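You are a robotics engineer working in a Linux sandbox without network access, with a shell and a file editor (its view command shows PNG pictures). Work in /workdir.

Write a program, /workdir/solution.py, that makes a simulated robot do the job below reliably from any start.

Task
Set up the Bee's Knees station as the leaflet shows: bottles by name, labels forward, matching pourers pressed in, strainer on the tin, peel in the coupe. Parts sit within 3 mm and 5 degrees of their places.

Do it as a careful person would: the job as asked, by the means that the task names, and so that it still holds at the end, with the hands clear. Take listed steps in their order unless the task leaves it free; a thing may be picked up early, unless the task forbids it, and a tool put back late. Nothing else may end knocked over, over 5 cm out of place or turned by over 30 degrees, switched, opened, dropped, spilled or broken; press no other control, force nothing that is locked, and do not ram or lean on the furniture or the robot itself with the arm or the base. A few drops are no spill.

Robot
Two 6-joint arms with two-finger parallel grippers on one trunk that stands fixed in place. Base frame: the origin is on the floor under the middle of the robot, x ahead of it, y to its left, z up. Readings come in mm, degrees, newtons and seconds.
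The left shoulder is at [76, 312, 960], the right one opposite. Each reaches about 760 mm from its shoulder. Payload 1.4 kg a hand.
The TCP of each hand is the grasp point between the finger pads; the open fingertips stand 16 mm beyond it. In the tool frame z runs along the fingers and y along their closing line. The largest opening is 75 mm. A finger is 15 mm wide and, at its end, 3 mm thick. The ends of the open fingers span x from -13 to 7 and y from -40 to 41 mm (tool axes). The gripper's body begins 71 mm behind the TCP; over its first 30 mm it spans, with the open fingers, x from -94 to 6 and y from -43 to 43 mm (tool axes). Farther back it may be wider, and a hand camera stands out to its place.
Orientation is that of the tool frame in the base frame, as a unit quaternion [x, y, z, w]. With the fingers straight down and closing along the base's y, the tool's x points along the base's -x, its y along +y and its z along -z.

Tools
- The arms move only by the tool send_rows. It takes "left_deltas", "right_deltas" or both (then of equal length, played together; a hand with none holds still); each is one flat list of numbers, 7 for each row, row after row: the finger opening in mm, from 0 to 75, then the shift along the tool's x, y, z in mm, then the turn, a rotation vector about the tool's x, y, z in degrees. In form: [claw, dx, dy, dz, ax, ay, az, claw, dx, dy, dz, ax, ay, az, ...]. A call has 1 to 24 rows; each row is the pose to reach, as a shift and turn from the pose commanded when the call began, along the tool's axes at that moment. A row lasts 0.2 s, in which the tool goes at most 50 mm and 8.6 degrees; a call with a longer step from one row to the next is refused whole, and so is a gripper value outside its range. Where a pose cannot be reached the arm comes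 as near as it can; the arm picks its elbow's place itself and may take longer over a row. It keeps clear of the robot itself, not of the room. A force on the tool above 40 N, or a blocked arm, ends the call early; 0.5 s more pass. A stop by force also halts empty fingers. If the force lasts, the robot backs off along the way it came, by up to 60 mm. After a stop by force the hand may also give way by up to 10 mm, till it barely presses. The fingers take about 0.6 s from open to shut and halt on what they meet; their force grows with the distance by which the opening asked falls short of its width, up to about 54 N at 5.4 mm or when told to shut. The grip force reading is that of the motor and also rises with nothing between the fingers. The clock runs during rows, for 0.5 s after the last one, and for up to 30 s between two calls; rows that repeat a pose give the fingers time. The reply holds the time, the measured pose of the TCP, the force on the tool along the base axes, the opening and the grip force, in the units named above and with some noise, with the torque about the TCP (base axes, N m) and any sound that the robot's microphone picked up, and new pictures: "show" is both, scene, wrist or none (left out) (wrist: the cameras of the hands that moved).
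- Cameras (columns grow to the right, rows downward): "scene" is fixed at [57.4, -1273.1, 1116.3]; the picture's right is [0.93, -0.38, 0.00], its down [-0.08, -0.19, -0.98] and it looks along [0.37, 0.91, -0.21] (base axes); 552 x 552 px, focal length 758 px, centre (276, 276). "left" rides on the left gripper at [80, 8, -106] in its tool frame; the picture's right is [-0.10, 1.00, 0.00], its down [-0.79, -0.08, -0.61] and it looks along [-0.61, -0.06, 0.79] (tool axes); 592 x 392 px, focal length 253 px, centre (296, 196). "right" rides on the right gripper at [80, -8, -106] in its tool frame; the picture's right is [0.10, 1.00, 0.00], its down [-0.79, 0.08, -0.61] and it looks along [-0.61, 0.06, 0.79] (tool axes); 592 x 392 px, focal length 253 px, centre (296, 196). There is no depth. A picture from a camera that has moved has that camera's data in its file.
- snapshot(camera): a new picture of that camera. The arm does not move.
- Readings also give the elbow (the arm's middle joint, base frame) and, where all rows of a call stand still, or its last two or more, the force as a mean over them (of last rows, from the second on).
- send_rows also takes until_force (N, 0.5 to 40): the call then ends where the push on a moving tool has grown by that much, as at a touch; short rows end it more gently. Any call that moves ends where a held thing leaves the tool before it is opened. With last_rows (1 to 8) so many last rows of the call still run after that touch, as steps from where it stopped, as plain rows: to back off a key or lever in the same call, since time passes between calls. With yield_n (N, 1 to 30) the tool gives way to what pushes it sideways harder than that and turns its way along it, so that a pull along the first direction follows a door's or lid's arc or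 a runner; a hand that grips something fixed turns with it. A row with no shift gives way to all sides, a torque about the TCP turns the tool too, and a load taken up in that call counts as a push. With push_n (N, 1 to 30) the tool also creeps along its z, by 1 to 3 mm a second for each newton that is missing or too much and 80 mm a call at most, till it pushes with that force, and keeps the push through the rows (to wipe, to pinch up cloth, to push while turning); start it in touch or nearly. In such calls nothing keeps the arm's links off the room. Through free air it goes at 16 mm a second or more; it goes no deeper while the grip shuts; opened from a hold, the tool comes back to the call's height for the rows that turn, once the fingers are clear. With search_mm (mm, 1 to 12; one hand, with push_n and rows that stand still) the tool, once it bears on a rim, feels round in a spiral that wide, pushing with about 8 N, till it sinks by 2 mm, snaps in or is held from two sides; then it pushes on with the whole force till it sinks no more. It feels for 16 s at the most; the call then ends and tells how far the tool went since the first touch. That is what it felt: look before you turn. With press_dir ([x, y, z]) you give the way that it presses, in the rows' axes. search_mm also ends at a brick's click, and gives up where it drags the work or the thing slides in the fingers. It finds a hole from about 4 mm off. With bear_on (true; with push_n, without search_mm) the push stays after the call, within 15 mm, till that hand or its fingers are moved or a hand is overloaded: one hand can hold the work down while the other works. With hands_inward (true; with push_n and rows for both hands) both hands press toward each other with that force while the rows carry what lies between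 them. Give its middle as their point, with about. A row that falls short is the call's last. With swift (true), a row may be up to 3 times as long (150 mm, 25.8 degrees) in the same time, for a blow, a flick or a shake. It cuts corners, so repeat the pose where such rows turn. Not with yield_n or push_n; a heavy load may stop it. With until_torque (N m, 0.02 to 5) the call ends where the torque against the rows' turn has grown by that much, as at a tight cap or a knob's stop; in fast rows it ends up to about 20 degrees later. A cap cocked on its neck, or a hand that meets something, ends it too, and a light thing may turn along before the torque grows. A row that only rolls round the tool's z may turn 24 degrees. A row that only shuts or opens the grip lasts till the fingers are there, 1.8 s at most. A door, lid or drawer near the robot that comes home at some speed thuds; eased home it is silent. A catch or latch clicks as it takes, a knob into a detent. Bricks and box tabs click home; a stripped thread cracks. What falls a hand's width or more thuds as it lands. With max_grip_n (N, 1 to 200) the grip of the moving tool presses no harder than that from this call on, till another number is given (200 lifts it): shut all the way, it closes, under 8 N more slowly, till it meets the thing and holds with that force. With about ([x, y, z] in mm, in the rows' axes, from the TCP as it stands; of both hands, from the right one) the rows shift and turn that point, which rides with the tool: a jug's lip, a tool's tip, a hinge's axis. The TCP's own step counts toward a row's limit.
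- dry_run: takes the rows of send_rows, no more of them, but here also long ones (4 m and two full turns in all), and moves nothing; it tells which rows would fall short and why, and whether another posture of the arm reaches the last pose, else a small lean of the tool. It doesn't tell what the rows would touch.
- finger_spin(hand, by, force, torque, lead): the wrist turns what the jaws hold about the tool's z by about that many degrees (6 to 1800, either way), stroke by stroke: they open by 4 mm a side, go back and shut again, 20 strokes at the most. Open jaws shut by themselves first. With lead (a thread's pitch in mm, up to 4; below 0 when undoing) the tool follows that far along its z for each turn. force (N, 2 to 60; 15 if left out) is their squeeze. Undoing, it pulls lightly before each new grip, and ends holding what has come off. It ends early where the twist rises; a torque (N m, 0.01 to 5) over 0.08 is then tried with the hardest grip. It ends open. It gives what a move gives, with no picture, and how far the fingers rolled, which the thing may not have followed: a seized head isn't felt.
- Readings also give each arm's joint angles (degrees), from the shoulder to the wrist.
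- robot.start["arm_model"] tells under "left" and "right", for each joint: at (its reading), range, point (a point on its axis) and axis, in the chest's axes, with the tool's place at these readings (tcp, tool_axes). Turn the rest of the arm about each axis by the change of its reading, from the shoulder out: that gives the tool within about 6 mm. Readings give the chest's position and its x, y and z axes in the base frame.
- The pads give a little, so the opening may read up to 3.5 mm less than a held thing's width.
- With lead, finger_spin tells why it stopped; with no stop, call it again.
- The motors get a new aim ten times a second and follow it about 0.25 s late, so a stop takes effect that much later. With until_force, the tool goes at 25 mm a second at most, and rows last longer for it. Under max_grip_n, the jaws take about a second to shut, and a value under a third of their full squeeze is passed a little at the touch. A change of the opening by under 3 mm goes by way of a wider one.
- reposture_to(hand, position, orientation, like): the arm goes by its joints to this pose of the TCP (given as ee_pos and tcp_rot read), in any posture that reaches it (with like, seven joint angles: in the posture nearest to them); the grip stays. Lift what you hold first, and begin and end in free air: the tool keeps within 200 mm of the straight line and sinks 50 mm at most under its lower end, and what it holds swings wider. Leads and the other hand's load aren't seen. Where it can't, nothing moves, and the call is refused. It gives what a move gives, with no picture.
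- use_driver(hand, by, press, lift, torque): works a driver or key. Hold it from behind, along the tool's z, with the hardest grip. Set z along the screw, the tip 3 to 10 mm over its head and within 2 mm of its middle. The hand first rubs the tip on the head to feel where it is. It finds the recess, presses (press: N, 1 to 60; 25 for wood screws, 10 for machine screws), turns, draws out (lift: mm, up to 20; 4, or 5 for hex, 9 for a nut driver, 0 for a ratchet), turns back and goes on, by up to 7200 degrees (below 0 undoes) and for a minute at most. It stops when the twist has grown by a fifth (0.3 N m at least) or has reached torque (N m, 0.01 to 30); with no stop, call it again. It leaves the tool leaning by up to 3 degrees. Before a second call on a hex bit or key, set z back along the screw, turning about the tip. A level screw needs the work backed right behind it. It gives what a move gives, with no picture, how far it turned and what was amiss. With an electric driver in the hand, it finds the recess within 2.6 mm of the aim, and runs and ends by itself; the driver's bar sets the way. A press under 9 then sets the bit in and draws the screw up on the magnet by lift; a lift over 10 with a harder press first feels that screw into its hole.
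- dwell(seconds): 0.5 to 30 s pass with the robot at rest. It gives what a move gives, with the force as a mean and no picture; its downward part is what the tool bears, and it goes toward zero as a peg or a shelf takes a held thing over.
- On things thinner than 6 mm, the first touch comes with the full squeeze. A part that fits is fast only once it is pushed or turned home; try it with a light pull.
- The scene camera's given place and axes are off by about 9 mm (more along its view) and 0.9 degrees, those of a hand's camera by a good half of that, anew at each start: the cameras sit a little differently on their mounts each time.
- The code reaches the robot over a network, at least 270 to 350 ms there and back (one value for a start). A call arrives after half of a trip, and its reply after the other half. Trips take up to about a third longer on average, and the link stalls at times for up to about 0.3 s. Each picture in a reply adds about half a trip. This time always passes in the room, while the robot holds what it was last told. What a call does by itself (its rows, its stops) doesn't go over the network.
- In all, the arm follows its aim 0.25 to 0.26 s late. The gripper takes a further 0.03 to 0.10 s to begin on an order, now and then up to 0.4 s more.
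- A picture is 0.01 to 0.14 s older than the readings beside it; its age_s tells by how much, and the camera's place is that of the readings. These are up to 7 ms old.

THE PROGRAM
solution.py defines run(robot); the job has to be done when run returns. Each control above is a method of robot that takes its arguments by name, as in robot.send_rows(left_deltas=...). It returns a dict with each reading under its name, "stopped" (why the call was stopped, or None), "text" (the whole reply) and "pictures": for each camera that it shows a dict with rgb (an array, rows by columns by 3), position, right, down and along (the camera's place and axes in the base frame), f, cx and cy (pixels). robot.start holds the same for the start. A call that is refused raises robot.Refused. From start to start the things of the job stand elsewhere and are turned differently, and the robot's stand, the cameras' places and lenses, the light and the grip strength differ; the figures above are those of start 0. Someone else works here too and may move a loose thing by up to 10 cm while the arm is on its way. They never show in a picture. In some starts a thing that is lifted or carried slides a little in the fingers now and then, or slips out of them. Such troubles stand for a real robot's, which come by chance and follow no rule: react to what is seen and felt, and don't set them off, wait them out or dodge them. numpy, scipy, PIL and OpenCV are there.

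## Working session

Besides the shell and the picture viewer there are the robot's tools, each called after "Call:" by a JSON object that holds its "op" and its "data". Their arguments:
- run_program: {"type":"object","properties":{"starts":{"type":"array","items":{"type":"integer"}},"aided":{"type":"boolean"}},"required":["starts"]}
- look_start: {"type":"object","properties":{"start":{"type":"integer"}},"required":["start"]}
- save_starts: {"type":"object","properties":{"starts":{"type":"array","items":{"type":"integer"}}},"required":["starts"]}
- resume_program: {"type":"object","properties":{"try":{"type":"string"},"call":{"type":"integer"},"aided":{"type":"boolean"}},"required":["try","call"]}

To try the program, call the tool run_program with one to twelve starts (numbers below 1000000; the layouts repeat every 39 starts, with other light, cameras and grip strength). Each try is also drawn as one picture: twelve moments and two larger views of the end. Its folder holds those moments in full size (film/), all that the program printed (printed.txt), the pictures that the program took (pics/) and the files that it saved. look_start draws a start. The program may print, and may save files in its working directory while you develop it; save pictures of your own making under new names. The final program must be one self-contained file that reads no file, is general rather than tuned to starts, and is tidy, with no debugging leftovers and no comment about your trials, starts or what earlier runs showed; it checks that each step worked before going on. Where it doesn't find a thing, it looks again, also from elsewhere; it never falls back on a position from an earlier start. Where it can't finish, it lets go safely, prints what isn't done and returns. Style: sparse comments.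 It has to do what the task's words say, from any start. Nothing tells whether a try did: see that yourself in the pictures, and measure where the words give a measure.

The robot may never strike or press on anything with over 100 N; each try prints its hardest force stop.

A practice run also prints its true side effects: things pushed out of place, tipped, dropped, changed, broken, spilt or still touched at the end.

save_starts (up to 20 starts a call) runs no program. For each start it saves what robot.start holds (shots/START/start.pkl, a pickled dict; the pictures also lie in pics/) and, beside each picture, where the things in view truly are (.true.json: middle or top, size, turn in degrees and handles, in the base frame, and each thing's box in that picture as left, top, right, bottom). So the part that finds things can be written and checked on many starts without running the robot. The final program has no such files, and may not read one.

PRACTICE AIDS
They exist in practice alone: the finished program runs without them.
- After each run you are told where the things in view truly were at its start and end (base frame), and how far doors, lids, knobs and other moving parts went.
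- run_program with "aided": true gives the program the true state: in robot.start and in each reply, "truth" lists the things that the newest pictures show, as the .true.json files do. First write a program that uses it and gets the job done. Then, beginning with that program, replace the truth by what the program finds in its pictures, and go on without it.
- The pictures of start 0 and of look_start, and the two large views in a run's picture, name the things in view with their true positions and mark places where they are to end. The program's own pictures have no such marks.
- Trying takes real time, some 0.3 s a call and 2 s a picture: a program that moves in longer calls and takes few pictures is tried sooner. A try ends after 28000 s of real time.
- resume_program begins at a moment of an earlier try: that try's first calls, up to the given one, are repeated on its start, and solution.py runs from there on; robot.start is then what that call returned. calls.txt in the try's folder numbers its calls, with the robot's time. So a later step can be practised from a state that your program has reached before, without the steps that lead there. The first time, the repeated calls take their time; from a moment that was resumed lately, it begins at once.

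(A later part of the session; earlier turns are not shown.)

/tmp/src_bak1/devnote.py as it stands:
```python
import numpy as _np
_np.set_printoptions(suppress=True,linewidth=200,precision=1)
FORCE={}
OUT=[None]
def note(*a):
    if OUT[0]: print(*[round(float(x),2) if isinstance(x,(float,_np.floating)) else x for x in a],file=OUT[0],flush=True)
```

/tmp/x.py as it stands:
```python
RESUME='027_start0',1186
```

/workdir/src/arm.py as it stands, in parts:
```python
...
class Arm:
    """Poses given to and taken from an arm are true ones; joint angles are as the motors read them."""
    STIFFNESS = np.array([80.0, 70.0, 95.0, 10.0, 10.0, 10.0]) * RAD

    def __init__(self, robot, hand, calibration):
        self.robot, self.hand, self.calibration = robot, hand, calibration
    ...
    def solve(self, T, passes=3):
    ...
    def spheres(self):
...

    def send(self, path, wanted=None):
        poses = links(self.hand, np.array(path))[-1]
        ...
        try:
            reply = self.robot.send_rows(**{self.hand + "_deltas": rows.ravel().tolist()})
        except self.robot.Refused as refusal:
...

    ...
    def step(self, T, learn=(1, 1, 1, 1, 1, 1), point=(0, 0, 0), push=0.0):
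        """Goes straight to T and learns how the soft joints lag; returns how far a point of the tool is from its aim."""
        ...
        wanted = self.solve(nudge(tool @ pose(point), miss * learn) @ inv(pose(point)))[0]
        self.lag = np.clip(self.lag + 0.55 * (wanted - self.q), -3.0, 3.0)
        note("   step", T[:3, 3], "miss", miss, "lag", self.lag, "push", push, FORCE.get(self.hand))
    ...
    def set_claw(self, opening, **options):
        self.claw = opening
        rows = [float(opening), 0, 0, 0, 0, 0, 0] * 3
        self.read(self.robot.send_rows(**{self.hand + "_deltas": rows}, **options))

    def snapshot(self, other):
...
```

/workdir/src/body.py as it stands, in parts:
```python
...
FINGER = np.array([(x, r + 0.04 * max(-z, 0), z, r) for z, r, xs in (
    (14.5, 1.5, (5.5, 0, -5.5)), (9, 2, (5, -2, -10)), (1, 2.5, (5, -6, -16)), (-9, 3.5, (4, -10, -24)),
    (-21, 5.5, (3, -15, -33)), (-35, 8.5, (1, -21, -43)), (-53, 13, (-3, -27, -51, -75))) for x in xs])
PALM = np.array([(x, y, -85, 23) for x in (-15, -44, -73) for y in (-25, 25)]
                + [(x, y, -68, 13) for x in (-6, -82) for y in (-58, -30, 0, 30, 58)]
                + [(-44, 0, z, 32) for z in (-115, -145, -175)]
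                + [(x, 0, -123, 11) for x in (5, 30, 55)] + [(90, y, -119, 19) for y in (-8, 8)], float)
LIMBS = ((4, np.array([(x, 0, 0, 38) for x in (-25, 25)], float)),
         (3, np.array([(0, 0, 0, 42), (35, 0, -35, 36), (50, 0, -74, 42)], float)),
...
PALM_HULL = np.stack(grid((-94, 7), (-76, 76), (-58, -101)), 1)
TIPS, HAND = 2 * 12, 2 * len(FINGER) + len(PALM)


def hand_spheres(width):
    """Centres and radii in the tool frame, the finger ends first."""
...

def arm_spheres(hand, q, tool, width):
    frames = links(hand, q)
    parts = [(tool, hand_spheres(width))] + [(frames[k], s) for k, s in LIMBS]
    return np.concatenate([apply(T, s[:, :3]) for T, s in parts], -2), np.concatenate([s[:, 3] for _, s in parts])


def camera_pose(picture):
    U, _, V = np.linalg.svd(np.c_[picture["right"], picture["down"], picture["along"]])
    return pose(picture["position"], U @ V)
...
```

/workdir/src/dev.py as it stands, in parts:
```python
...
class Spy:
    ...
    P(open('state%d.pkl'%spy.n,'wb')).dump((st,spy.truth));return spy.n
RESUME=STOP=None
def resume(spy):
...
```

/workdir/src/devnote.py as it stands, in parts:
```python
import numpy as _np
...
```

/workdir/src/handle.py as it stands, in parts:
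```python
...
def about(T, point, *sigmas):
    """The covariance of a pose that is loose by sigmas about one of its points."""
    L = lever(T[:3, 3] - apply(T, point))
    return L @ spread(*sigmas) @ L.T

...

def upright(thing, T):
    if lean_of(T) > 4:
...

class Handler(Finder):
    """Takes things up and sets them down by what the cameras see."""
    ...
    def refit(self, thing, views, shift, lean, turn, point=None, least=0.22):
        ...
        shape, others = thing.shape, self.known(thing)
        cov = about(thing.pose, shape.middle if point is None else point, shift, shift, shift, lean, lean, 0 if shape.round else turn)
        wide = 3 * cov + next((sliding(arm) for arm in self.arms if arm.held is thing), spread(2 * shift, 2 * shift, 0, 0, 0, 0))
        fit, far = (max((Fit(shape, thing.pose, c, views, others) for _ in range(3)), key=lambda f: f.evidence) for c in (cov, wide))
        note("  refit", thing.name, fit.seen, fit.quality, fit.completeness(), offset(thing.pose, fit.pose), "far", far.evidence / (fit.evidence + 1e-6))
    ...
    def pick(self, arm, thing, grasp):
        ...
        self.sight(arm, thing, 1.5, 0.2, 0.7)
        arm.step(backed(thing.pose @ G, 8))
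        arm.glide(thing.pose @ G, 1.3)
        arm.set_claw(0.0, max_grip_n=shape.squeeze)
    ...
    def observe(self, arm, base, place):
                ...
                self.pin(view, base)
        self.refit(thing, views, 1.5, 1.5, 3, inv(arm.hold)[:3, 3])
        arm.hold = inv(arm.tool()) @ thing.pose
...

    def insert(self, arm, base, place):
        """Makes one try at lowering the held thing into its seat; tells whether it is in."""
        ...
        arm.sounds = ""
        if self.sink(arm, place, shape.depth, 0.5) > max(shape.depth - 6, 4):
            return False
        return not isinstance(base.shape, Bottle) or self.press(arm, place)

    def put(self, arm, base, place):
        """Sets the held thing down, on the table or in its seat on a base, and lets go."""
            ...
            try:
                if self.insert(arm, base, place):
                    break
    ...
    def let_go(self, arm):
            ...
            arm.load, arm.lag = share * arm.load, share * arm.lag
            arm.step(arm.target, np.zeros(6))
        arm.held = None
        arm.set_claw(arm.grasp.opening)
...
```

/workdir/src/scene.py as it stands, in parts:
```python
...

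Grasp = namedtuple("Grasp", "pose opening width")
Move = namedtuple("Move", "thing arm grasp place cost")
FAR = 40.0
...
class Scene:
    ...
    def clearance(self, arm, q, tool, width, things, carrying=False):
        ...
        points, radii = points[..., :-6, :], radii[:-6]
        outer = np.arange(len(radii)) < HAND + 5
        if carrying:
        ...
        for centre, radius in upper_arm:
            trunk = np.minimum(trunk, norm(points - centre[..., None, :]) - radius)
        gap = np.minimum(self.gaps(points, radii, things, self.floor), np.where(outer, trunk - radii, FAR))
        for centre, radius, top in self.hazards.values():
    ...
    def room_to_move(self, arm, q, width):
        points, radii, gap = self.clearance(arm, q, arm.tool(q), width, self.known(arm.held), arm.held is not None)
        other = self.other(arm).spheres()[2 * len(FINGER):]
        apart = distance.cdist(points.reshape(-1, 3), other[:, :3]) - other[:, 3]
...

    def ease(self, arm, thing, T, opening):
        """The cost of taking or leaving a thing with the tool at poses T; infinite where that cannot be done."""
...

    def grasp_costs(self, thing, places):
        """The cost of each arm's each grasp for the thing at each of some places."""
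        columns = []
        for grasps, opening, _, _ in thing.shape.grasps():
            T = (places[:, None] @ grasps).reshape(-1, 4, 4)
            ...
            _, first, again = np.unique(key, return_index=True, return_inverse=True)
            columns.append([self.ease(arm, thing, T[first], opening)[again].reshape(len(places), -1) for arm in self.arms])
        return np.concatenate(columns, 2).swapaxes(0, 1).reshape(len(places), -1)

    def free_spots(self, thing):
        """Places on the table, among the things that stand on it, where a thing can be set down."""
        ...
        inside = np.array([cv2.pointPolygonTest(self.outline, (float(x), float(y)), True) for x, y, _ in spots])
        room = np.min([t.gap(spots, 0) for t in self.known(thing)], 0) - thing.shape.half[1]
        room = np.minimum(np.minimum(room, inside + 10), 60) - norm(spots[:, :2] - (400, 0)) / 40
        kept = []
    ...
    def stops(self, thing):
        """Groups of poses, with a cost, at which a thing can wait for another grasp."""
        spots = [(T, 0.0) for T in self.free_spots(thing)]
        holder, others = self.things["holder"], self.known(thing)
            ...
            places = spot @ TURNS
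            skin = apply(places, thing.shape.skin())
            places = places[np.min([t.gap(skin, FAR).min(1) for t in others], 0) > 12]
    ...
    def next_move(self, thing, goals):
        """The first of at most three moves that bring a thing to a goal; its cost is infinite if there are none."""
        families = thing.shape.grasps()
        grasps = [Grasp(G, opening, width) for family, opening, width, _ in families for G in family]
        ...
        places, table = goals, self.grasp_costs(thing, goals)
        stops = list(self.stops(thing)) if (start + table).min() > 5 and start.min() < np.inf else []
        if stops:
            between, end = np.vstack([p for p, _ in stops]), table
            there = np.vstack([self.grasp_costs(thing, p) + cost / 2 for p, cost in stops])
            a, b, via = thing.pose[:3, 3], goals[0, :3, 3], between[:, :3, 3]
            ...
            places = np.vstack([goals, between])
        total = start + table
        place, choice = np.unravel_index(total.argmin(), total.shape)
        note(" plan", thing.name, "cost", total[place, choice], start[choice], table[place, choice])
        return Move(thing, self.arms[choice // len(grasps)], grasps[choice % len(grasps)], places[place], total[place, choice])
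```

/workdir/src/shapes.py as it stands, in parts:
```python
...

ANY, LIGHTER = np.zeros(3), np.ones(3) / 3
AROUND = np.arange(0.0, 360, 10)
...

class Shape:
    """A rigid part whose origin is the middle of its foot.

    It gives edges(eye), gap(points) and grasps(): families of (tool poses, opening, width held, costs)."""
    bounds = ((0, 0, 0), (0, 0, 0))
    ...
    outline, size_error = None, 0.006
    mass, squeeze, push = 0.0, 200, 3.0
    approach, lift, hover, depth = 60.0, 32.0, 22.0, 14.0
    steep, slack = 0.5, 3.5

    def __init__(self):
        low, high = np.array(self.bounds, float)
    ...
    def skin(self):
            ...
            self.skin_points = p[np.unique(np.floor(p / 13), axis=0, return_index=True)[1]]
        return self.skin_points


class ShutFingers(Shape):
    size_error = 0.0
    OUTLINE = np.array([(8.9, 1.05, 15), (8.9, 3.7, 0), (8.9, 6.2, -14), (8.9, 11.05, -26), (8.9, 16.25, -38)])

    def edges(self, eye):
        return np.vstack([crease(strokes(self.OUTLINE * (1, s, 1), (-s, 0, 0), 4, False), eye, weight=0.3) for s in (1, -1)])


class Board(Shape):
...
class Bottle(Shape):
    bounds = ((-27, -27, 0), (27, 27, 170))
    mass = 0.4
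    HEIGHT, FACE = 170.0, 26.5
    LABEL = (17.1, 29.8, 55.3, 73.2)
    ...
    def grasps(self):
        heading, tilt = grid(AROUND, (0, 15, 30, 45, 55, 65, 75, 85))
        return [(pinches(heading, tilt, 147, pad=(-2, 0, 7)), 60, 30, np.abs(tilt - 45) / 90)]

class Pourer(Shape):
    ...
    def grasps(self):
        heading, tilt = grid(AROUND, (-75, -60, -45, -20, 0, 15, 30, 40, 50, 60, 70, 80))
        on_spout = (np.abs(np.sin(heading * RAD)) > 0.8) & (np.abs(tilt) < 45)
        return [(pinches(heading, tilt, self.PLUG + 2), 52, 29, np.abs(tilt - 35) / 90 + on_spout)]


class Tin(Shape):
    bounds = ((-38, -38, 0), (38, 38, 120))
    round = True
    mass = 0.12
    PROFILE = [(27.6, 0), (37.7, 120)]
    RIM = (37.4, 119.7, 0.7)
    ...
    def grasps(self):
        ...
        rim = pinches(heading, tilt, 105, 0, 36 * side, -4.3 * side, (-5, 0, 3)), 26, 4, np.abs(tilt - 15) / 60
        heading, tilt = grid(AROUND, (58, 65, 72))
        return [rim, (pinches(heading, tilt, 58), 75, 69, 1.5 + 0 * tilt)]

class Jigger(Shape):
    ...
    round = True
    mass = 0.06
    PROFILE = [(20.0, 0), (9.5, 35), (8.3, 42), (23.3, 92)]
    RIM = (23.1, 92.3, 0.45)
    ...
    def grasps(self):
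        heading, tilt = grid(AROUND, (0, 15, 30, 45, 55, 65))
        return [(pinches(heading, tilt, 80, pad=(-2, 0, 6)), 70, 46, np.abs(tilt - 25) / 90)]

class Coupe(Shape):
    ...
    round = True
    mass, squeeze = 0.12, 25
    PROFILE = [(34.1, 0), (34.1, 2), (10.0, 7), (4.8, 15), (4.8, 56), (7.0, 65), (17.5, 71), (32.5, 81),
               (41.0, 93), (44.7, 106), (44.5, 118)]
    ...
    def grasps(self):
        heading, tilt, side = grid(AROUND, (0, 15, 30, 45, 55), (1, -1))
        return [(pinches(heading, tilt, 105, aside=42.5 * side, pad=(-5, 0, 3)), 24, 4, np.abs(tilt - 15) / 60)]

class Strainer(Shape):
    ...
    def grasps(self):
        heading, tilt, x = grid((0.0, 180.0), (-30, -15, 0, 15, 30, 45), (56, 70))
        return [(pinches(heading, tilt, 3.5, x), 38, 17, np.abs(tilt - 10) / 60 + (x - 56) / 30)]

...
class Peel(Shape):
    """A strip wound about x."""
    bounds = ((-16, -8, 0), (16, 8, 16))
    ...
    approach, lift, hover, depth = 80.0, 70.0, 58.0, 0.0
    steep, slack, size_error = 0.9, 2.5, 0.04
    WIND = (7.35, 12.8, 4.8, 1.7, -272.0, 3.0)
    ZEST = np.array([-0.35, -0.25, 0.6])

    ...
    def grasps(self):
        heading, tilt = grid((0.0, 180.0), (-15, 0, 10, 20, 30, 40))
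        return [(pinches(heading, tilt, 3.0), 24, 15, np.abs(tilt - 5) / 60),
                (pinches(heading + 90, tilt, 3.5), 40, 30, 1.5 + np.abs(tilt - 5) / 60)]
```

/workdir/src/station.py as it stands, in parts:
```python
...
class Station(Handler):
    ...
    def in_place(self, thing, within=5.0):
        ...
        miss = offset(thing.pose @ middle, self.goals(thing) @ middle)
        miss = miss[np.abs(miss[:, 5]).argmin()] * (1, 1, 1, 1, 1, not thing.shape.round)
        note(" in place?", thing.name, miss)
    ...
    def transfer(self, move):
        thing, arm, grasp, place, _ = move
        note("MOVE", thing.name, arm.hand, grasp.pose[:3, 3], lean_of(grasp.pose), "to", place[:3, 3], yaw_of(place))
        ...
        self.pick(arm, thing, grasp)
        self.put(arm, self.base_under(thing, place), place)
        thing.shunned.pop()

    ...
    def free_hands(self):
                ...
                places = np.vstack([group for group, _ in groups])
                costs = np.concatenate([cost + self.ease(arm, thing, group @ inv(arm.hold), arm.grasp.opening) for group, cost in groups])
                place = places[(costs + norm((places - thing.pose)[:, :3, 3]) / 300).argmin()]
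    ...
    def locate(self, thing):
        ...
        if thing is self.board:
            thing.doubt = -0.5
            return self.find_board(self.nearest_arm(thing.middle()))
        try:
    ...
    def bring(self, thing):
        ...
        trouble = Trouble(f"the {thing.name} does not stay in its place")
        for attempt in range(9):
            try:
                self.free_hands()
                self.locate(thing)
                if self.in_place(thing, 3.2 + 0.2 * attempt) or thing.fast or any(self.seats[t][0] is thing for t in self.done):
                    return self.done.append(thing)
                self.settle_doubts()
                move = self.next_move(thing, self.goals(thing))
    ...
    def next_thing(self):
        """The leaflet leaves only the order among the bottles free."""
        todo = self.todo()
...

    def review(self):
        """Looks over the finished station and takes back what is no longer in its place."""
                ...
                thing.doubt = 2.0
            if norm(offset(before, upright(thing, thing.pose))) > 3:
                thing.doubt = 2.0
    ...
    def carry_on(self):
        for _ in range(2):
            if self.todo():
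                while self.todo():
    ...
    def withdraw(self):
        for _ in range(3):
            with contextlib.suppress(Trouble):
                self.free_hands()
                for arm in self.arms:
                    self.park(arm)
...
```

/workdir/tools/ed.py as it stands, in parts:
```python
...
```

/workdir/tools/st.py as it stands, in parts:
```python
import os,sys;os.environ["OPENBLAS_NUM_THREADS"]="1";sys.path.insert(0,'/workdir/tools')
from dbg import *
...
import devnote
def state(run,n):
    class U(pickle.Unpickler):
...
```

```bash
cd /workdir && cp -r src /tmp/src_bak2 && cat > /tmp/e.py <<'E'
import sys;sys.path.insert(0,'/workdir/tools')
from ed import Ed
with Ed('shapes') as e:
    e('''        heading, tilt = grid(AROUND, (-75, -60, -45, -20, 0, 15, 30, 40, 50, 60, 70, 80))
        on_spout = (np.abs(np.sin(heading * RAD)) > 0.8) & (np.abs(tilt) < 45)
        return [(pinches(heading, tilt, self.PLUG + 2), 52, 29, np.abs(tilt - 35) / 90 + on_spout)]''',
'''        heading, tilt = grid(AROUND, np.r_[-135:-44:15, -20, 0, 15, 30:81:10, 90:136:15])
        on_spout = (np.abs(np.sin(heading * RAD)) > 0.8) & (np.abs(tilt - 15) < 50)
        poses, cost = pinches(heading, tilt, self.PLUG + 2), np.abs(tilt - 35) / 90
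        return [(poses, 50, 29, cost + on_spout), (poses, 38, 29, cost + 2 * on_spout + 1)]''')
    e('''    steep, slack = 0.5, 3.5

''','''    steep, slack, wobble = 0.5, 3.5, np.ones(2)

''')
    e('''        return self.skin_points

''','''        return self.skin_points

    def turn(self, T, R):
        """Turns a pose about the shape's middle."""
        return T @ pose(self.middle, R) @ pose(-self.middle)

    def settle(self, T):
        """A nearly upright pose is taken to be upright."""
        return T if lean_of(T) > 4 else self.turn(T, T[:3, :3].T @ rot("z", yaw_of(T)))

''')
    e('''    mass, squeeze, push = 0.0, 200, 3.0''','''    mass, squeeze, push = 0.0, 25, 3.0''')
    e('''    mass = 0.4
''','''    mass, squeeze = 0.4, 200
''')
    e('''    mass = 0.06
''','''    mass, squeeze = 0.06, 12
''')
    e('''    mass, squeeze = 0.12, 25
''','''    mass = 0.12
''')
    e('''    """A strip wound about x."""''','''    """A strip wound about x. Its roll about that axis is kept as the winding's phase."""''')
    e('''    steep, slack, size_error = 0.9, 2.5, 0.04
    WIND = (7.35, 12.8, 4.8, 1.7, -272.0, 3.0)
''','''    steep, slack, wobble, size_error = 0.9, 2.5, np.array([8, 2]), 0.04
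    WIND, phase = (7.35, 12.8, 4.8, 1.7, -272.0), 3.0
''')
    e('''    def edges(self, eye):
        r, reach, widest, taper, sweep, phase = self.WIND
''','''    def settle(self, T):
        roll = np.arctan2(T[2, 1], T[2, 2]) / RAD
        self.phase -= roll
        return self.turn(T, rot("x", -roll))

    def edges(self, eye):
        (r, reach, widest, taper, sweep), phase = self.WIND, self.phase
''')
with Ed('arm') as e:
    e('''10.0, 10.0, 10.0]) * RAD
''','''10.0, 10.0, 10.0]) * RAD
    MOST_LAG = np.array([1.0, 1.4, 1.2, 2.2, 1.2, 1.2])
''')
    e('-3.0, 3.0)','-self.MOST_LAG, self.MOST_LAG)')
    e('def send(self, path, wanted=None):','def send(self, path, wanted=None, **options):')
    e('rows.ravel().tolist()})','rows.ravel().tolist()}, **options)')
    e('''        rows = [float(opening), 0, 0, 0, 0, 0, 0] * 3
        self.read(self.robot.send_rows(**{self.hand + "_deltas": rows}, **options))
''','''        self.send([ik(self.hand, self.command)[0]] * 3, **options)
''')
with Ed('scene') as e:
    e.span('    def ease(','    def grasp_costs','''    def ease(self, arm, thing, T, opening, width):
        """The cost of taking or leaving a thing with the tool at poses T; infinite where that cannot be done."""
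        cost, things = np.zeros(len(T)), self.known(thing)
        cost[(T[:, 2, 2] > 0.1) | (ik(arm.hand, T)[1] < -6)] = np.inf
        # The fingers may come down to what is under them, but must keep off what is beside them.
        stages = [(raised(T, 3.5), gape) for gape in (opening, width, (opening + width) / 2)]
        stages += [(backed(T, share * thing.shape.approach), opening) for share in (1, 0.4, 0.17)]
        for poses, gape in stages + [(raised(T, thing.shape.lift), width)]:
            alive = np.flatnonzero(cost < np.inf)
            if len(alive):
                q, room = arm.solve(poses[alive], 1)
                tips, fingers, rest = np.split(self.clearance(arm, q, poses[alive], gape, things)[2], (TIPS, FINGERS), 1)
                gap = np.minimum(np.minimum(tips.min(1) + 5, fingers.min(1) + 3), rest.min(1))
                dear = 1.5 * np.exp(-gap.clip(0) / 7) + 0.4 * np.exp(-room.clip(0) / 6)
                cost[alive] += np.where((room > 3) & (gap > 8), dear, np.inf)
        return cost

''')
    e('for grasps, opening, _, _ in thing.shape.grasps():','for grasps, opening, width, _ in thing.shape.grasps():')
    e('T[first], opening)','T[first], opening, width)')
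    e('spheres()[2 * len(FINGER):]','spheres()[FINGERS:]')
    e('def free_spots(self, thing):','def free_spots(self, thing, radius):')
    e('- thing.shape.half[1]\n','- radius\n')
    e('inside + 10), 60)','inside + 28 - radius), 60)')
    e.span('        spots = [(T, 0.0) for T in self.free_spots(thing)]','            skin = apply(places','''        shape, holder, others = thing.shape, self.things["holder"], self.known(thing)
        groups = [(T @ TURNS, 6.0 * isinstance(shape, Pourer)) for T in self.free_spots(thing, shape.half[1])]
        if isinstance(shape, Pourer):
            if lean_of(thing.pose) > 20:
                level = rotvec(unit(np.cross(UP, thing.pose[:3, 2])) * (90 - lean_of(thing.pose))) @ thing.pose[:3, :3]
                lying = pose(shape.half[1] * UP, level) @ pose(-shape.half[2] * UP)
                yield from ((T @ TURNS[::2] @ lying, 0.0) for T in self.free_spots(thing, shape.half[2])[:6])
            if holder.pose is not None:
                groups += [(holder.pose @ pose([0, y, Holder.SEAT]) @ TURNS, 0.0) for y in Holder.HOLES]
                others.remove(holder)
        for places, cost in groups:
''')
    e('apply(places, thing.shape.skin())','apply(places, shape.skin())')
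    e('''        stops = list(self.stops(thing)) if (start + table).min() > 5 and start.min() < np.inf else []
''','''        # A pourer can also wait, loose, in its bottle. One that has fallen must be measured upright before it goes home.
        fallen = isinstance(thing.shape, Pourer) and lean_of(thing.pose) > 10
        stops = []
        if start.min() < np.inf and (fallen or (start + table).min() > 5):
            stops = list(self.stops(thing)) + [(goals[0] @ TURNS, 1.0)] * isinstance(thing.shape, Pourer)
''')
    e('for _ in range(2):\n                table','for _ in range(3):\n                table')
    e('at most three moves','at most four moves')
    e('''        total = start + table
''','''        total = start + table
        total[:len(goals) * fallen] = np.inf
''')
    e('''places[place], total[place, choice])''','''places[place], place < len(goals), total[place, choice])''')
    e('"thing arm grasp place cost"','"thing arm grasp place last cost"')
with Ed('body') as e:
    e('TIPS, HAND = 2 * 12, 2 * len(FINGER) + len(PALM)','TIPS, FINGERS, HAND = 2 * 12, 2 * len(FINGER), 2 * len(FINGER) + len(PALM)')
with Ed('handle') as e:
    e('''    L = lever(T[:3, 3] - apply(T, point))
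''','''    L = lever(T[:3, 3] - apply(T, point)) @ np.kron(np.eye(2), T[:3, :3])
''')
    e('loose by sigmas about one of its points','loose by sigmas, along its own axes, about one of its points')
    e.span('def upright(','class Handler','')
    e('''        cov = about(thing.pose, shape.middle if point is None else point, shift, shift, shift, lean, lean, 0 if shape.round else turn)
        wide = 3 * cov + next((sliding(arm) for arm in self.arms if arm.held is thing), spread(2 * shift, 2 * shift, 0, 0, 0, 0))
''','''        point, turn = shape.middle if point is None else point, np.array([turn, 3.0]) * (not shape.round)
        cov = about(thing.pose, point, shift, shift, shift, *lean * shape.wobble, turn[0])
        slid = next((sliding(arm) for arm in self.arms if arm.held is thing), spread(2 * shift, 2 * shift, 0, 0, 0, 0))
        wide = 3 * cov + slid + about(thing.pose, point, 0, 0, 0, 0, 0, turn[1])
''')
    e.s=e.s.replace('upright(thing, thing.pose)','thing.shape.settle(thing.pose)')
    e('''        arm.step(backed(thing.pose @ G, 8))
''','''        for back in (12, 5):
            arm.step(backed(thing.pose @ G, back))
''')
    e('self.refit(thing, views, 1.5, 1.5, 3, inv','self.refit(thing, views, 1.5, 1.0, 0.6, inv')
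    e('def insert(self, arm, base, place):','def insert(self, arm, base, place, last):')
    e('''        if self.sink(arm, place, shape.depth, 0.5) > max(shape.depth - 6, 4):
            return False
        return not isinstance(base.shape, Bottle) or self.press(arm, place)
''','''        neck = isinstance(base.shape, Bottle)
        if self.sink(arm, place, shape.depth, 6.0 if neck and not last else 0.5) > max(shape.depth - 6, 4):
            return False
        return not (neck and last) or self.press(arm, place)
''')
    e('def put(self, arm, base, place):','def put(self, arm, base, place, last=False):')
    e('self.insert(arm, base, place)','self.insert(arm, base, place, last)')
    e('''            arm.step(arm.target, np.zeros(6))
''','''            with contextlib.suppress(Trouble):
                arm.step(arm.target, np.zeros(6))
''')
with Ed('station') as e:
    e('''* (1, 1, 1, 1, 1, not thing.shape.round)''','''/ (1, 1, 1, *[thing.shape.wobble.max()] * 2, np.inf if thing.shape.round else 1)''')
    e('thing, arm, grasp, place, _ = move','thing, arm, grasp, place, last, _ = move')
    e('''self.base_under(thing, place), place)
        thing.shunned''','''self.base_under(thing, place), place, last)
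        thing.shunned''')
    e('arm.grasp.opening) for','*arm.grasp[1:]) for')
    e('''        for attempt in range(9):
            try:
                self.free_hands()
                self.locate(thing)
                if self.in_place(thing, 3.2 + 0.2 * attempt) or thing.fast or any(self.seats[t][0] is thing for t in self.done):
                    return self.done.append(thing)
''','''        for attempt in range(13):
            try:
                self.free_hands()
                self.locate(thing)
                if self.in_place(thing, 3.2 + 0.15 * attempt) or thing.fast or any(self.seats[t][0] is thing for t in self.done):
                    return self.done.append(thing)
                if attempt == 12:
                    break
''')
    e.span('        """The leaflet leaves only','    def review','''        """The leaflet leaves the order free only among the bottles and among the pourers."""
        todo = self.todo()
        alike = [thing for thing in todo if type(thing.shape) is type(todo[0].shape)]
        return next((t for t in alike if len(alike) > 1 and self.next_move(t, self.goals(t)).cost < np.inf), todo[0])

''')
    e('''            if norm(offset(before, upright(thing, thing.pose))) > 3:''','''            if not self.in_place(thing):''')
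E
python /tmp/e.py && cat > /tmp/a.py <<'E'
import sys;sys.path.insert(0,'/workdir/tools')
from st import *
for s,n,name in ((15,631,0),(19,587,0),(22,609,0),(26,516,0),(30,583,0),(31,589,0),(10,633,0),(5,655,0),(14,672,0),(14,578,'yellow pourer'),(10,515,'yellow pourer')):
    st=state(f'029_start{s}',n);t=st.things[name or 'orange pourer']
    print(s,'start ok',np.isfinite(st.grasp_costs(t,t.pose[None])[0]).sum())
    for k in range(5):
        t0=time.time();m=st.next_move(t,st.goals(t))
        print('  ',m.arm.hand,m.grasp.opening,'tilt',round(180-lean_of(m.grasp.pose)),'world',round(180-lean_of(t.pose@m.grasp.pose)),'to',m.place[:3,3].round(),round(lean_of(m.place)),round(yaw_of(m.place)),m.last,round(m.cost,1),round(time.time()-t0,1),'s')
        if m.last or m.cost==np.inf: break
        t.pose=m.place
E
python /tmp/a.py
```

```text
15 start ok 0
   left 50 tilt 135 world 139 to [ 529. -104.  901.] 0 -103 True inf 0.2 s
19 start ok 0
   left 50 tilt 135 world 65 to [516. -81. 902.] 0 -92 True inf 0.2 s
22 start ok 0
   left 50 tilt 135 world 84 to [ 439. -154.  901.] 0 -96 True inf 0.2 s
26 start ok 49
   right 50 tilt 60 world 26 to [ 444. -139.  902.] 0 -167 False 8.7 9.0 s
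   right 50 tilt 40 world 40 to [ 444. -139.  902.] 0 -87 True 1.5 0.4 s
30 start ok 0
   left 50 tilt 135 world 123 to [ 475. -154.  901.] 0 -91 True inf 0.3 s
31 start ok 6
   right 50 tilt 90 world 46 to [ 522. -108.  901.] 0 -170 False 8.9 5.3 s
   right 50 tilt 40 world 40 to [ 522. -108.  901.] 0 -90 True 1.5 0.4 s
10 start ok 1
   right 38 tilt 80 world 32 to [ 441. -139.  902.] 0 -12 False 10.8 5.5 s
   right 50 tilt 40 world 40 to [ 441. -139.  902.] 0 -92 True 1.6 0.6 s
5 start ok 0
   left 50 tilt 135 world 135 to [ 548. -201.  902.] 0 -96 True inf 0.2 s
14 start ok 38
   right 50 tilt 50 world 50 to [ 486. -256.  746.] 0 30 False 7.6 3.7 s
   right 50 tilt 40 world 40 to [ 457. -162.  901.] 0 -90 True 1.9 0.4 s
14 start ok 48
   right 38 tilt 30 world 30 to [455. -67. 901.] 0 -90 True 3.9 0.4 s
10 start ok 17
   right 50 tilt 0 world 1 to [ 334. -259.  746.] 0 160 False 8.4 4.4 s
   right 50 tilt 30 world 30 to [445. -45. 901.] 0 -91 True 1.8 0.5 s
```

```bash
cd /workdir && cat > tools/why.py <<'E'
import sys;sys.path.insert(0,'/workdir/tools')
from st import *
def why(st,t,top=4,fam=-1):
    G,opening,width,_=t.shape.grasps()[fam];T=t.pose@G
    for arm in st.arms:
        ok=np.flatnonzero((T[:,2,2]<.1)&(arm.solve(T,1)[1]>0))
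        if not len(ok): continue
        U=T[ok];stages=[(raised(U,3.5),g) for g in (opening,width)]+[(backed(U,s*t.shape.approach),opening) for s in (1,.4,.17)]+[(raised(U,t.shape.lift),width)]
        obs=[None]+st.known(t);gaps=[];rooms=[]
        for P,g in stages:
            q,room=arm.solve(P,1);rooms.append(room)
            x=np.array([st.clearance(arm,q,P,g,[o] if o else [])[2] for o in obs]);x[...,:TIPS]+=5;x[...,TIPS:FINGERS]+=3;gaps.append(x)
        gaps=np.array(gaps);rooms=np.array(rooms);sc=np.minimum(gaps.min((0,1,3))-8,rooms.min(0)-3)
        for i in np.argsort(-sc)[:top]:
            s,o,k=np.unravel_index(gaps[:,:,i].argmin(),gaps[:,:,i].shape)
            print('  ',arm.hand[0],'tilt',round(180-lean_of(G[ok[i]]))*int(np.sign(-G[ok[i]][2,0])),'z',U[i][:3,2],'gap',round(gaps[:,:,i].min(),1),'stage',s,obs[o].name if o else 'floor','sphere',k,'room',rooms[:,i].round())
if __name__=='__main__':
  for a in sys.argv[2:]:
    run,n=a.split(':');st=state(run,int(n));t=st.things[sys.argv[1]]
    L=inv(st.things['leaflet'].pose);H=inv(st.things['holder'].pose)
    print(a,'in leaflet',apply(L@t.pose,[(0,0,0),(0,0,25),(-14,0,81)]).round().tolist(),'holder',apply(H@t.pose,(0,0,25)).round());why(st,t)
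E
python tools/why.py 'orange pourer' 029_start15:631 029_start19:587 029_start22:609 029_start30:583 029_start5:655
```

```text
029_start15:631 in leaflet [[285.0, -100.0, 7.0], [309.0, -93.0, 10.0], [362.0, -79.0, 29.0]] holder [ -87. -120.   12.]
   r tilt -90 z [ 0.41  0.04 -0.91] gap 6.3 stage 0 floor sphere 4 room [13. 13. 12. 13. 13. 13.]
   r tilt -105 z [ 0.33 -0.26 -0.91] gap 4.6 stage 0 holder sphere 42 room [16. 16. 18. 18. 17. 15.]
   r tilt 120 z [ 0.51 -0.44 -0.74] gap 4.3 stage 0 floor sphere 1 room [37. 37. 42. 40. 39. 36.]
   r tilt 80 z [ 0.49  0.26 -0.83] gap 4.0 stage 0 floor sphere 5 room [20. 20. 26. 23. 22. 20.]
029_start19:587 in leaflet [[208.0, -136.0, 10.0], [221.0, -114.0, 11.0], [261.0, -73.0, 2.0]] holder [ -12. -120.   13.]
   l tilt -135 z [ 0.23 -0.95 -0.21] gap -51.7 stage 0 floor sphere 55 room [7. 7. 6. 6. 6. 7.]
   l tilt -135 z [ 0.22 -0.97 -0.08] gap -53.1 stage 0 floor sphere 55 room [11. 11. 18. 18. 15. 16.]
   l tilt -135 z [ 0.22 -0.98  0.04] gap -56.8 stage 0 floor sphere 50 room [ 5.  5. 16. 18. 10. 11.]
   r tilt 105 z [ 0.36  0.09 -0.93] gap 6.0 stage 0 leaflet sphere 59 room [32. 32. 33. 33. 33. 30.]
   r tilt 120 z [ 0.47 -0.18 -0.87] gap 5.6 stage 0 holder sphere 19 room [44. 44. 46. 46. 45. 42.]
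   r tilt 105 z [ 0.44  0.23 -0.87] gap 5.1 stage 0 floor sphere 1 room [45. 45. 48. 47. 46. 43.]
   r tilt 120 z [ 0.38 -0.31 -0.87] gap 5.0 stage 0 leaflet sphere 59 room [29. 29. 28. 30. 30. 27.]
029_start22:609 in leaflet [[217.0, -131.0, 10.0], [216.0, -106.0, 11.0], [230.0, -50.0, 12.0]] holder [  -7. -127.   14.]
   l tilt -120 z [ 0.52 -0.56 -0.65] gap -27.6 stage 2 honey bottle sphere 50 room [1. 1. 1. 1. 1. 1.]
   l tilt -120 z [ 0.51 -0.67 -0.54] gap -32.1 stage 2 honey bottle sphere 44 room [5. 5. 5. 5. 5. 5.]
   l tilt 135 z [ 0.72 -0.46 -0.52] gap -39.5 stage 0 honey bottle sphere 68 room [ 2.  2. 21. 10.  6.  3.]
   l tilt 120 z [ 0.51 -0.75 -0.41] gap -40.5 stage 2 lemon bottle sphere 68 room [ 6.  6. 30. 16. 10.  8.]
   r tilt 120 z [ 0.52 -0.16 -0.84] gap 8.0 stage 3 honey bottle sphere 54 room [52. 52. 51. 51. 52. 54.]
   r tilt 120 z [ 0.52 -0.3  -0.8 ] gap -0.0 stage 2 honey bottle sphere 54 room [54. 54. 53. 53. 54. 55.]
   r tilt 120 z [ 0.53 -0.01 -0.85] gap -2.2 stage 0 tin sphere 55 room [51. 51. 49. 50. 50. 52.]
   r tilt 135 z [ 0.73 -0.01 -0.69] gap -2.7 stage 0 holder sphere 67 room [34. 34. 28. 31. 32. 34.]
029_start30:583 in leaflet [[243.0, -116.0, 11.0], [218.0, -112.0, 12.0], [165.0, -93.0, 26.0]] holder [ -15. -124.   14.]
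   l tilt -60 z [ 0.7  -0.61 -0.36] gap -24.5 stage 0 honey bottle sphere 65 room [ 2.  2. 28. 13.  6.  5.]
   l tilt -45 z [ 0.53 -0.79 -0.31] gap -28.0 stage 0 honey bottle sphere 64 room [11. 11. 40. 23. 16. 14.]
   l tilt -45 z [ 0.47 -0.78 -0.42] gap -29.0 stage 0 honey bottle sphere 64 room [ 8.  8. 33. 18. 12. 10.]
   l tilt 80 z [ 0.87 -0.3  -0.4 ] gap -32.0 stage 4 honey bottle sphere 48 room [ 6.  6.  9. 10. 10.  9.]
   r tilt 135 z [ 0.09  0.74 -0.67] gap 7.5 stage 0 holder sphere 12 room [30. 30. 23. 27. 29. 30.]
   r tilt 135 z [ 0.21  0.72 -0.67] gap 7.2 stage 0 holder sphere 12 room [31. 31. 24. 28. 30. 31.]
   r tilt -105 z [-0.    0.31 -0.95] gap 7.0 stage 3 tin sphere 59 room [25. 25. 27. 26. 25. 25.]
   r tilt 135 z [ 0.33  0.7  -0.64] gap 6.9 stage 0 holder sphere 20 room [31. 31. 24. 29. 30. 31.]
029_start5:655 in leaflet [[262.0, -26.0, -2.0], [262.0, -27.0, 23.0], [275.0, -33.0, 79.0]] holder [ -52. -207.   24.]
   r tilt 50 z [ 0.76  0.08 -0.65] gap 1.5 stage 5 tin sphere 50 room [20. 20. 33. 26. 23. 19.]
   r tilt 60 z [ 0.86  0.09 -0.51] gap 1.3 stage 0 floor sphere 66 room [35. 35. 53. 43. 39. 36.]
   r tilt 50 z [ 0.76 -0.05 -0.65] gap -4.9 stage 0 leaflet sphere 59 room [22. 22. 35. 28. 24. 21.]
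   r tilt 60 z [ 0.83  0.24 -0.51] gap -8.0 stage 5 tin sphere 50 room [31. 31. 47. 38. 34. 31.]
```

```bash
cd /workdir && grep -n "hand_spheres" -r src tools | grep -v "\.pyc" ; cat > /tmp/e.py <<'E'
import sys;sys.path.insert(0,'/workdir/tools')
from ed import Ed
with Ed('body') as e:
    e.span('def hand_spheres','def camera_pose','''def arm_spheres(hand, q, tool, width):
    """Centres and radii of spheres that make up an arm, from the fingertips back."""
    frames = links(hand, q)
    centres = [apply(tool, GRIPPER[:, :3] + np.multiply.outer(width, PARTING))] + [apply(frames[k], s[:, :3]) for k, s in LIMBS]
    return np.concatenate(centres, -2), np.concatenate([GRIPPER[:, 3]] + [s[:, 3] for _, s in LIMBS])


''')
    e('TIPS, FINGERS, HAND = 2 * 12, 2 * len(FINGER), 2 * len(FINGER) + len(PALM)','''GRIPPER = np.vstack([np.stack([FINGER, FINGER * (1, -1, 1, 1)], 1).reshape(-1, 4), PALM])
PARTING = np.outer([0.5, -0.5] * len(FINGER) + [0] * len(PALM), (0, 1, 0))
TIPS, FINGERS = 2 * 12, 2 * len(FINGER)''')
with Ed('shapes') as e:
    e('''ANY, LIGHTER =''','''Grasp = namedtuple("Grasp", "pose opening width cost")
ANY, LIGHTER =''')
    e('''class Shape:''','''def grasp_table(*families):
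    """One Grasp of arrays, from families of (tool poses, opening, width held, costs)."""
    rest = np.vstack([np.column_stack(np.broadcast_arrays(*family[1:])) for family in families])
    return Grasp(np.vstack([family[0] for family in families]), *rest.T)


def select(grasps, index):
    return Grasp(*(column[index] for column in grasps))


class Shape:''')
    e('''    """A rigid part whose origin is the middle of its foot.

    It gives edges(eye), gap(points) and grasps(): families of (tool poses, opening, width held, costs)."""''','''    """A rigid part whose origin is the middle of its foot. It gives edges(eye), gap(points) and grasps()."""''')
    e.span('        heading, tilt = grid(AROUND, np.r_[-135','\n\nclass Tin','''        heading, tilt = grid(AROUND, np.r_[-140:-49:10, -20, 0, 15, 30:141:10])
        on_spout = (np.abs(np.sin(heading * RAD)) > 0.8) & (np.abs(tilt - 15) < 50)
        collar, cost, tip = pinches(heading, tilt, self.PLUG + 2), np.abs(tilt - 35) / 90, (0, 0, 12)
        return grasp_table((collar, 50, 29, cost + on_spout), (collar, 38, 29, cost + 2 * on_spout + 1),
                           (pinches(heading, tilt, self.PLUG + 2, pad=tip), 38, 29, cost + 2 * on_spout + 4),
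                           (pinches(*grid(AROUND, np.r_[-130:-89:10, 90:141:10]), 5, pad=tip), 38, 17, 5),
                           (pinches(*grid(AROUND, np.r_[-90:-39:10, 50:91:10]), 39, pad=tip), 22, 9, 5))
''')
    e('''    rest = np.vstack([np.column_stack(np.broadcast_arrays(*family[1:])) for family in families])
    return Grasp(np.vstack([family[0] for family in families]), *rest.T)''','''    rows = [(poses, *(np.full(len(poses), value, float) for value in rest)) for poses, *rest in families]
    return Grasp(*map(np.concatenate, zip(*rows)))''')
    e('return [(pinches(heading, tilt, 147, pad=(-2, 0, 7)), 60, 30, np.abs(tilt - 45) / 90)]','return grasp_table((pinches(heading, tilt, 147, pad=(-2, 0, 7)), 60, 30, np.abs(tilt - 45) / 90))')
    e('''        heading, tilt = grid(AROUND, (58, 65, 72))
        return [rim, (pinches(heading, tilt, 58), 75, 69, 1.5 + 0 * tilt)]''','''        return grasp_table(rim, (pinches(*grid(AROUND, (58, 65, 72)), 58), 75, 69, 1.5))''')
    e('return [(pinches(heading, tilt, 80, pad=(-2, 0, 6)), 70, 46, np.abs(tilt - 25) / 90)]','return grasp_table((pinches(heading, tilt, 80, pad=(-2, 0, 6)), 70, 46, np.abs(tilt - 25) / 90))')
    e('return [(pinches(heading, tilt, 105, aside=42.5 * side, pad=(-5, 0, 3)), 24, 4, np.abs(tilt - 15) / 60)]','return grasp_table((pinches(heading, tilt, 105, aside=42.5 * side, pad=(-5, 0, 3)), 24, 4, np.abs(tilt - 15) / 60))')
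    e('return [(pinches(heading, tilt, 3.5, x), 38, 17, np.abs(tilt - 10) / 60 + (x - 56) / 30)]','return grasp_table((pinches(heading, tilt, 3.5, x), 38, 17, np.abs(tilt - 10) / 60 + (x - 56) / 30))')
    e('''return [(pinches(heading, tilt, 3.0), 24, 15, np.abs(tilt - 5) / 60),
                (pinches(heading + 90, tilt, 3.5), 40, 30, 1.5 + np.abs(tilt - 5) / 60)]''','''return grasp_table((pinches(heading, tilt, 3.0), 24, 15, np.abs(tilt - 5) / 60),
                           (pinches(heading + 90, tilt, 3.5), 40, 30, 1.5 + np.abs(tilt - 5) / 60))''')
with Ed('scene') as e:
    e('Grasp = namedtuple("Grasp", "pose opening width")\n','')
    e('HAND + 5','len(GRIPPER) + 5')
    e.span('    def ease(','    def free_spots','''    def ease(self, arm, thing, grasps):
        """The costs of grasps, given in the base frame, for taking or leaving a thing; infinite where they do not fit."""
        (T, opening, width, _), things = grasps, self.known(thing)
        lowest = apply(T, GRIPPER[FINGERS::3, :3])[..., 2].min(1)
        cost = np.where((T[:, 2, 2] < 0.1) & (lowest > TABLE + 10) & (ik(arm.hand, T)[1] > -6), 0.0, np.inf)
        # The fingers may come down to what is under them, but must keep off what is beside them.
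        stages = [(raised(T, 3.5), gape) for gape in (opening, width, (opening + width) / 2)]
        stages += [(backed(T, share * thing.shape.approach), opening) for share in (1, 0.4, 0.17)]
        for poses, gape in stages + [(raised(T, thing.shape.lift), width)]:
            alive = np.flatnonzero(cost < np.inf)
            if len(alive):
                q, room = arm.solve(poses[alive], 1)
                tips, fingers, rest = np.split(self.clearance(arm, q, poses[alive], gape[alive], things)[2], (TIPS, FINGERS), 1)
                gap = np.minimum(np.minimum(tips.min(1) + 5, fingers.min(1) + 4), rest.min(1) + 1.5)
                dear = 1.5 * np.exp(-gap.clip(0) / 7) + 0.4 * np.exp(-room.clip(0) / 6)
                cost[alive] += np.where((room > 3) & (gap > 8), dear, np.inf)
        return cost

    def grasp_costs(self, thing, grasps, places):
        """The cost of each arm's each grasp for the thing at each of some places."""
        every = select(grasps, np.tile(np.arange(len(grasps.cost)), len(places)))
        every = every._replace(pose=(places[:, None] @ grasps.pose).reshape(-1, 4, 4))
        key = np.round(every.pose.reshape(-1, 16) @ np.sin(np.arange(1.0, 17) ** 2) + every.opening, 6)
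        _, first, again = np.unique(key, return_index=True, return_inverse=True)
        costs = np.hstack([[self.ease(arm, thing, select(every, some)) for arm in self.arms]
                           for some in np.array_split(first, len(first) // 5000 + 1)])
        return np.hstack([row[again].reshape(len(places), -1) for row in costs])

''')
    e.span('        families = thing.shape.grasps()','        # A pourer can also','''        grasps = thing.shape.grasps()
        start = self.grasp_costs(thing, grasps, thing.pose[None]).reshape(2, -1)
        useful = (grasps.cost < 3) | (start.min(0) < np.inf)
        grasps = select(grasps, useful)
        own = np.tile(grasps.cost, (2, 1))
        for arm, grasp in thing.shunned:
            own[self.arms.index(arm)] += 1.5 * np.exp(-(norm(offset(grasp.pose, grasps.pose)) / 35) ** 2)
        own = own.ravel()
        start = start[:, useful].ravel() + own
        places, table = goals, self.grasp_costs(thing, grasps, goals)
''')
    e('self.grasp_costs(thing, p)','self.grasp_costs(thing, grasps, p)')
    e('''        return Move(thing, self.arms[choice // len(grasps)], grasps[choice % len(grasps)], places''','''        side, index = divmod(choice, len(grasps.cost))
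        return Move(thing, self.arms[side], select(grasps, index), places''')
with Ed('station') as e:
    e('''                costs = np.concatenate([cost + self.ease(arm, thing, group @ inv(arm.hold), *arm.grasp[1:]) for group, cost in groups])
''','''                costs = np.concatenate([[cost] * len(group) for group, cost in groups])
                costs += self.ease(arm, thing, grasp_table((places @ inv(arm.hold), *arm.grasp[1:])))
''')
with Ed('handle') as e:
    e('''        thing.doubt = -0.5
        self.hazards''','''        height = apply(thing.pose, thing.shape.skin())[:, 2].min() - TABLE
        if height < 3:
            thing.pose = raised(thing.pose, -height)
        thing.doubt = -0.5
        self.hazards''')
with Ed('/workdir/tools/why.py') as e:
    e('G,opening,width,_=t.shape.grasps()[fam];','G,Op,Wi,_=t.shape.grasps();')
    e('U=T[ok];','U=T[ok];opening,width=Op[ok],Wi[ok];')
    e('x[...,TIPS:FINGERS]+=3','x[...,TIPS:FINGERS]+=4;x[...,FINGERS:]+=1.5')
    e("arm.hand[0],'tilt'","arm.hand[0],opening[i],width[i],'tilt'")
E
python /tmp/e.py && cat > /tmp/a.py <<'E'
import sys;sys.path.insert(0,'/workdir/tools')
from st import *
from collections import Counter
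for s,n,name in ((15,631,0),(19,587,0),(22,609,0),(26,516,0),(30,583,0),(31,589,0),(10,633,0)):
    run=f'029_start{s}';st=state(run,n);t=st.things[name or 'orange pourer']
    D,_=pickle.load(open(f'/workdir/runs/{run}/log.pkl','rb'));D=[d for d in sorted(D,key=lambda d:d['n']) if d['n']>n]
    t.pose=D[3]['est'][t.name];h=apply(t.pose,t.shape.skin())[:,2].min()-TABLE;t.pose=raised(t.pose,-h)
    g=t.shape.grasps();ok=np.isfinite(st.grasp_costs(t,g,t.pose[None]).reshape(2,-1)).any(0)
    print(s,'h',round(h,1),'lean',round(lean_of(t.pose)),'start ok',dict(Counter(f'{a:.0f}/{b:.0f}' for a,b in zip(g.opening[ok],g.width[ok]))))
    for k in range(5):
        t0=time.time();m=st.next_move(t,st.goals(t))
        print('  ',m.arm.hand,m.grasp[1:3],round(m.grasp.cost,1),'tilt',round(180-lean_of(m.grasp.pose))*int(np.sign(-m.grasp.pose[2,0])),'world',round(180-lean_of(t.pose@m.grasp.pose)),'to',m.place[:3,3].round(),round(lean_of(m.place)),round(yaw_of(m.place)),m.last,round(m.cost,1),round(time.time()-t0,1),'s')
        if m.last or m.cost==np.inf: break
        t.pose=m.place
E
python /tmp/a.py | sed 's/np.float64//g'
```

```text
src/body.py:22:def hand_spheres(width):
src/body.py:30:    parts = [(tool, hand_spheres(width))] + [(frames[k], s) for k, s in LIMBS]grep: src/__pycache__/body.cpython-313.pyc: binary file matches
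Traceback (most recent call last):
  File "/tmp/a.py", line 5, in <module>
    run=f'029_start{s}';st=state(run,n);t=st.things[name or 'orange pourer']
                           ~~~~~^^^^^^^
  File "/workdir/tools/st.py", line 8, in state
    return U(open(f'/workdir/runs/{run}/state{n}.pkl','rb')).load()[0]
           ~~~~~~~~~~~~~~~~~~~~~~~~~~~~~~~~~~~~~~~~~~~~~~~~~~~~~~^^
TypeError: Grasp.__new__() missing 1 required positional argument: 'cost'
```

```bash
cd /workdir && sed -i 's/^def state(run,n):/Grasp.__new__.__defaults__=(0.,)\ndef state(run,n):/' tools/st.py && sed -i 's/^RESUME=STOP=None/RESUME=STOP=None;Grasp.__new__.__defaults__=(0.,)/' src/dev.py && python /tmp/a.py | sed 's/np.float64//g'
```

```text
15 h -0.6 lean 89 start ok {'50/29': 1, '38/29': 12, '38/17': 9, '22/9': 4}
   right ((22.0), (9.0)) 5.0 tilt 90 world 42 to [ 529. -104.  901.] 0 -53 False 12.5 5.3 s
   right ((50.0), (29.0)) 0.2 tilt 50 world 50 to [ 529. -104.  901.] 0 -103 True 1.6 0.5 s
19 h -1.2 lean 89 start ok {'50/29': 1, '38/29': 3}
   right ((50.0), (29.0)) 0.7 tilt 100 world 20 to [ 547. -282.  755.] 90 -7 False 17.4 4.3 s
   right ((50.0), (29.0)) 0.4 tilt 70 world 21 to [516. -81. 902.] 0 -172 False 8.8 6.5 s
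   right ((50.0), (29.0)) 0.1 tilt 40 world 40 to [516. -81. 902.] 0 -92 True 1.5 0.6 s
22 h -0.7 lean 90 start ok {'50/29': 2, '38/29': 4, '38/17': 1}
   right ((50.0), (29.0)) 1.1 tilt 130 world 40 to [394. 164. 755.] 90 129 False 19.4 5.8 s
   left ((50.0), (29.0)) 0.5 tilt 80 world 14 to [ 439. -154.  901.] 0 54 False 10.6 6.8 s
   right ((50.0), (29.0)) 0.6 tilt -20 world 20 to [ 439. -154.  901.] 0 -96 True 3.2 0.8 s
26 h -0.5 lean 88 start ok {'50/29': 34, '38/29': 91, '38/17': 23, '22/9': 37}
   right ((50.0), (29.0)) 0.3 tilt 60 world 28 to [ 444. -139.  902.] 0 -167 False 8.7 10.4 s
   right ((50.0), (29.0)) 0.1 tilt 40 world 40 to [ 444. -139.  902.] 0 -87 True 1.5 0.6 s
30 h 0.3 lean 87 start ok {'38/17': 2}
   right ((38.0), (17.0)) 5.0 tilt 130 world 43 to [425. 178. 755.] 90 151 False 21.2 7.2 s
   left ((50.0), (29.0)) 0.4 tilt 70 world 20 to [ 475. -154.  901.] 0 19 False 8.4 10.0 s
   right ((50.0), (29.0)) 0.1 tilt 40 world 40 to [ 475. -154.  901.] 0 -91 True 1.5 0.7 s
31 h -0.6 lean 49 start ok {'50/29': 3, '38/29': 6, '38/17': 2, '22/9': 3}
   right ((50.0), (29.0)) 0.6 tilt 90 world 44 to [ 522. -108.  901.] 0 -160 False 8.9 5.6 s
   right ((50.0), (29.0)) 0.1 tilt 40 world 40 to [ 522. -108.  901.] 0 -90 True 1.5 0.5 s
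10 h -1.1 lean 53 start ok {'50/29': 1, '38/29': 5}
   right ((50.0), (29.0)) 0.6 tilt 90 world 39 to [ 441. -139.  902.] 0 -12 False 10.3 6.2 s
   right ((50.0), (29.0)) 0.1 tilt 40 world 40 to [ 441. -139.  902.] 0 -92 True 1.6 0.8 s
```

```bash
cd /workdir && cat > /tmp/e.py <<'E'
import sys;sys.path.insert(0,'/workdir/tools')
from ed import Ed
with Ed('handle') as e:
    e('''        if height < 3:
''','''        if lean_of(thing.pose) > 20 and height < 3:
''')
E
python /tmp/e.py; printf "RESUME='029_start31',589\nSTOP='tin'\n" > /tmp/x.py; python tools/build.py dev /tmp/x.py
```

```text
2209 lines
```

Call:
{"op": "resume_program", "data": {"try": "029_start31", "call": 589, "aided": true}}

```text
start 31: the program ran to its end; ended at 1519 s after 221 calls; force stops 0; side effects: none; picture: runs/030_start31/film.png
truly, at the start (base frame, mm): station board middle [457.0, -8.0, 752.0], turned -91.0 degrees; gin service bottle middle [583.0, 282.0, 825.0], turned -102.0 degrees; lemon service bottle middle [590.0, 398.0, 825.0], turned -41.0 degrees; honey service bottle middle [487.0, 240.0, 825.0], turned -61.0 degrees; gold shaking tin middle [661.0, -289.0, 800.0], turned 7.0 degrees; gold strainer middle [443.0, -306.0, 746.0], turned 178.0 degrees; gold jigger middle [357.0, 231.0, 786.0], turned -111.0 degrees; service coupe middle [465.0, 396.0, 799.0], turned -46.0 degrees; lemon peel curl middle [499.0, -433.0, 752.0], turned -57.0 degrees; green pourer middle [434.0, -211.0, 788.0], turned -89.0 degrees; yellow pourer middle [364.0, -212.0, 788.0], turned -89.0 degrees; orange pourer middle [572.0, -191.0, 772.0], turned 163.0 degrees; sugar lump middle [380.0, 643.0, 752.0], turned -75.0 degrees; sugar dish middle [380.0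, 660.0, 744.0], turned -90.0 degrees; sugar lump middle [380.0, 677.0, 752.0], turned -105.0 degrees; pourer holder middle [434.0, -212.0, 752.0], turned -89.0 degrees
truly, at the end (base frame, mm): station board middle [457.0, -8.0, 752.0], turned -91.0 degrees; gin service bottle middle [515.0, 85.0, 834.0], turned -91.0 degrees; lemon service bottle middle [514.0, -8.0, 834.0], turned -91.0 degrees; honey service bottle middle [512.0, -104.0, 834.0], turned -89.0 degrees; gold shaking tin middle [661.0, -289.0, 800.0], turned 7.0 degrees; gold strainer middle [443.0, -306.0, 746.0], turned 178.0 degrees; gold jigger middle [357.0, 231.0, 786.0], turned -111.0 degrees; service coupe middle [404.0, 400.0, 799.0], turned -45.0 degrees; lemon peel curl middle [499.0, -433.0, 752.0], turned -57.0 degrees; green pourer middle [515.0, 86.0, 943.0], turned -92.0 degrees; yellow pourer middle [515.0, -8.0, 943.0], turned -91.0 degrees; orange pourer middle [513.0, -103.0, 944.0], turned -90.0 degrees; pourer holder middle [434.0, -211.0, 752.0], turned -89.0 degrees; station leaflet middle [684.0, 0.0, 873.0], turned -90.0 degrees; sugar lump middle [380.0, 643.0, 752.0], turned -75.0 degrees; peel dish middle [500.0, -432.0, 744.0], turned -77.0 degrees
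ror('stop')
                                  ^^^^^^^^^^^^^^^^^^^^^^^^^
SystemError: stop

real 274 cpu 25 calls 810 pics 31
```

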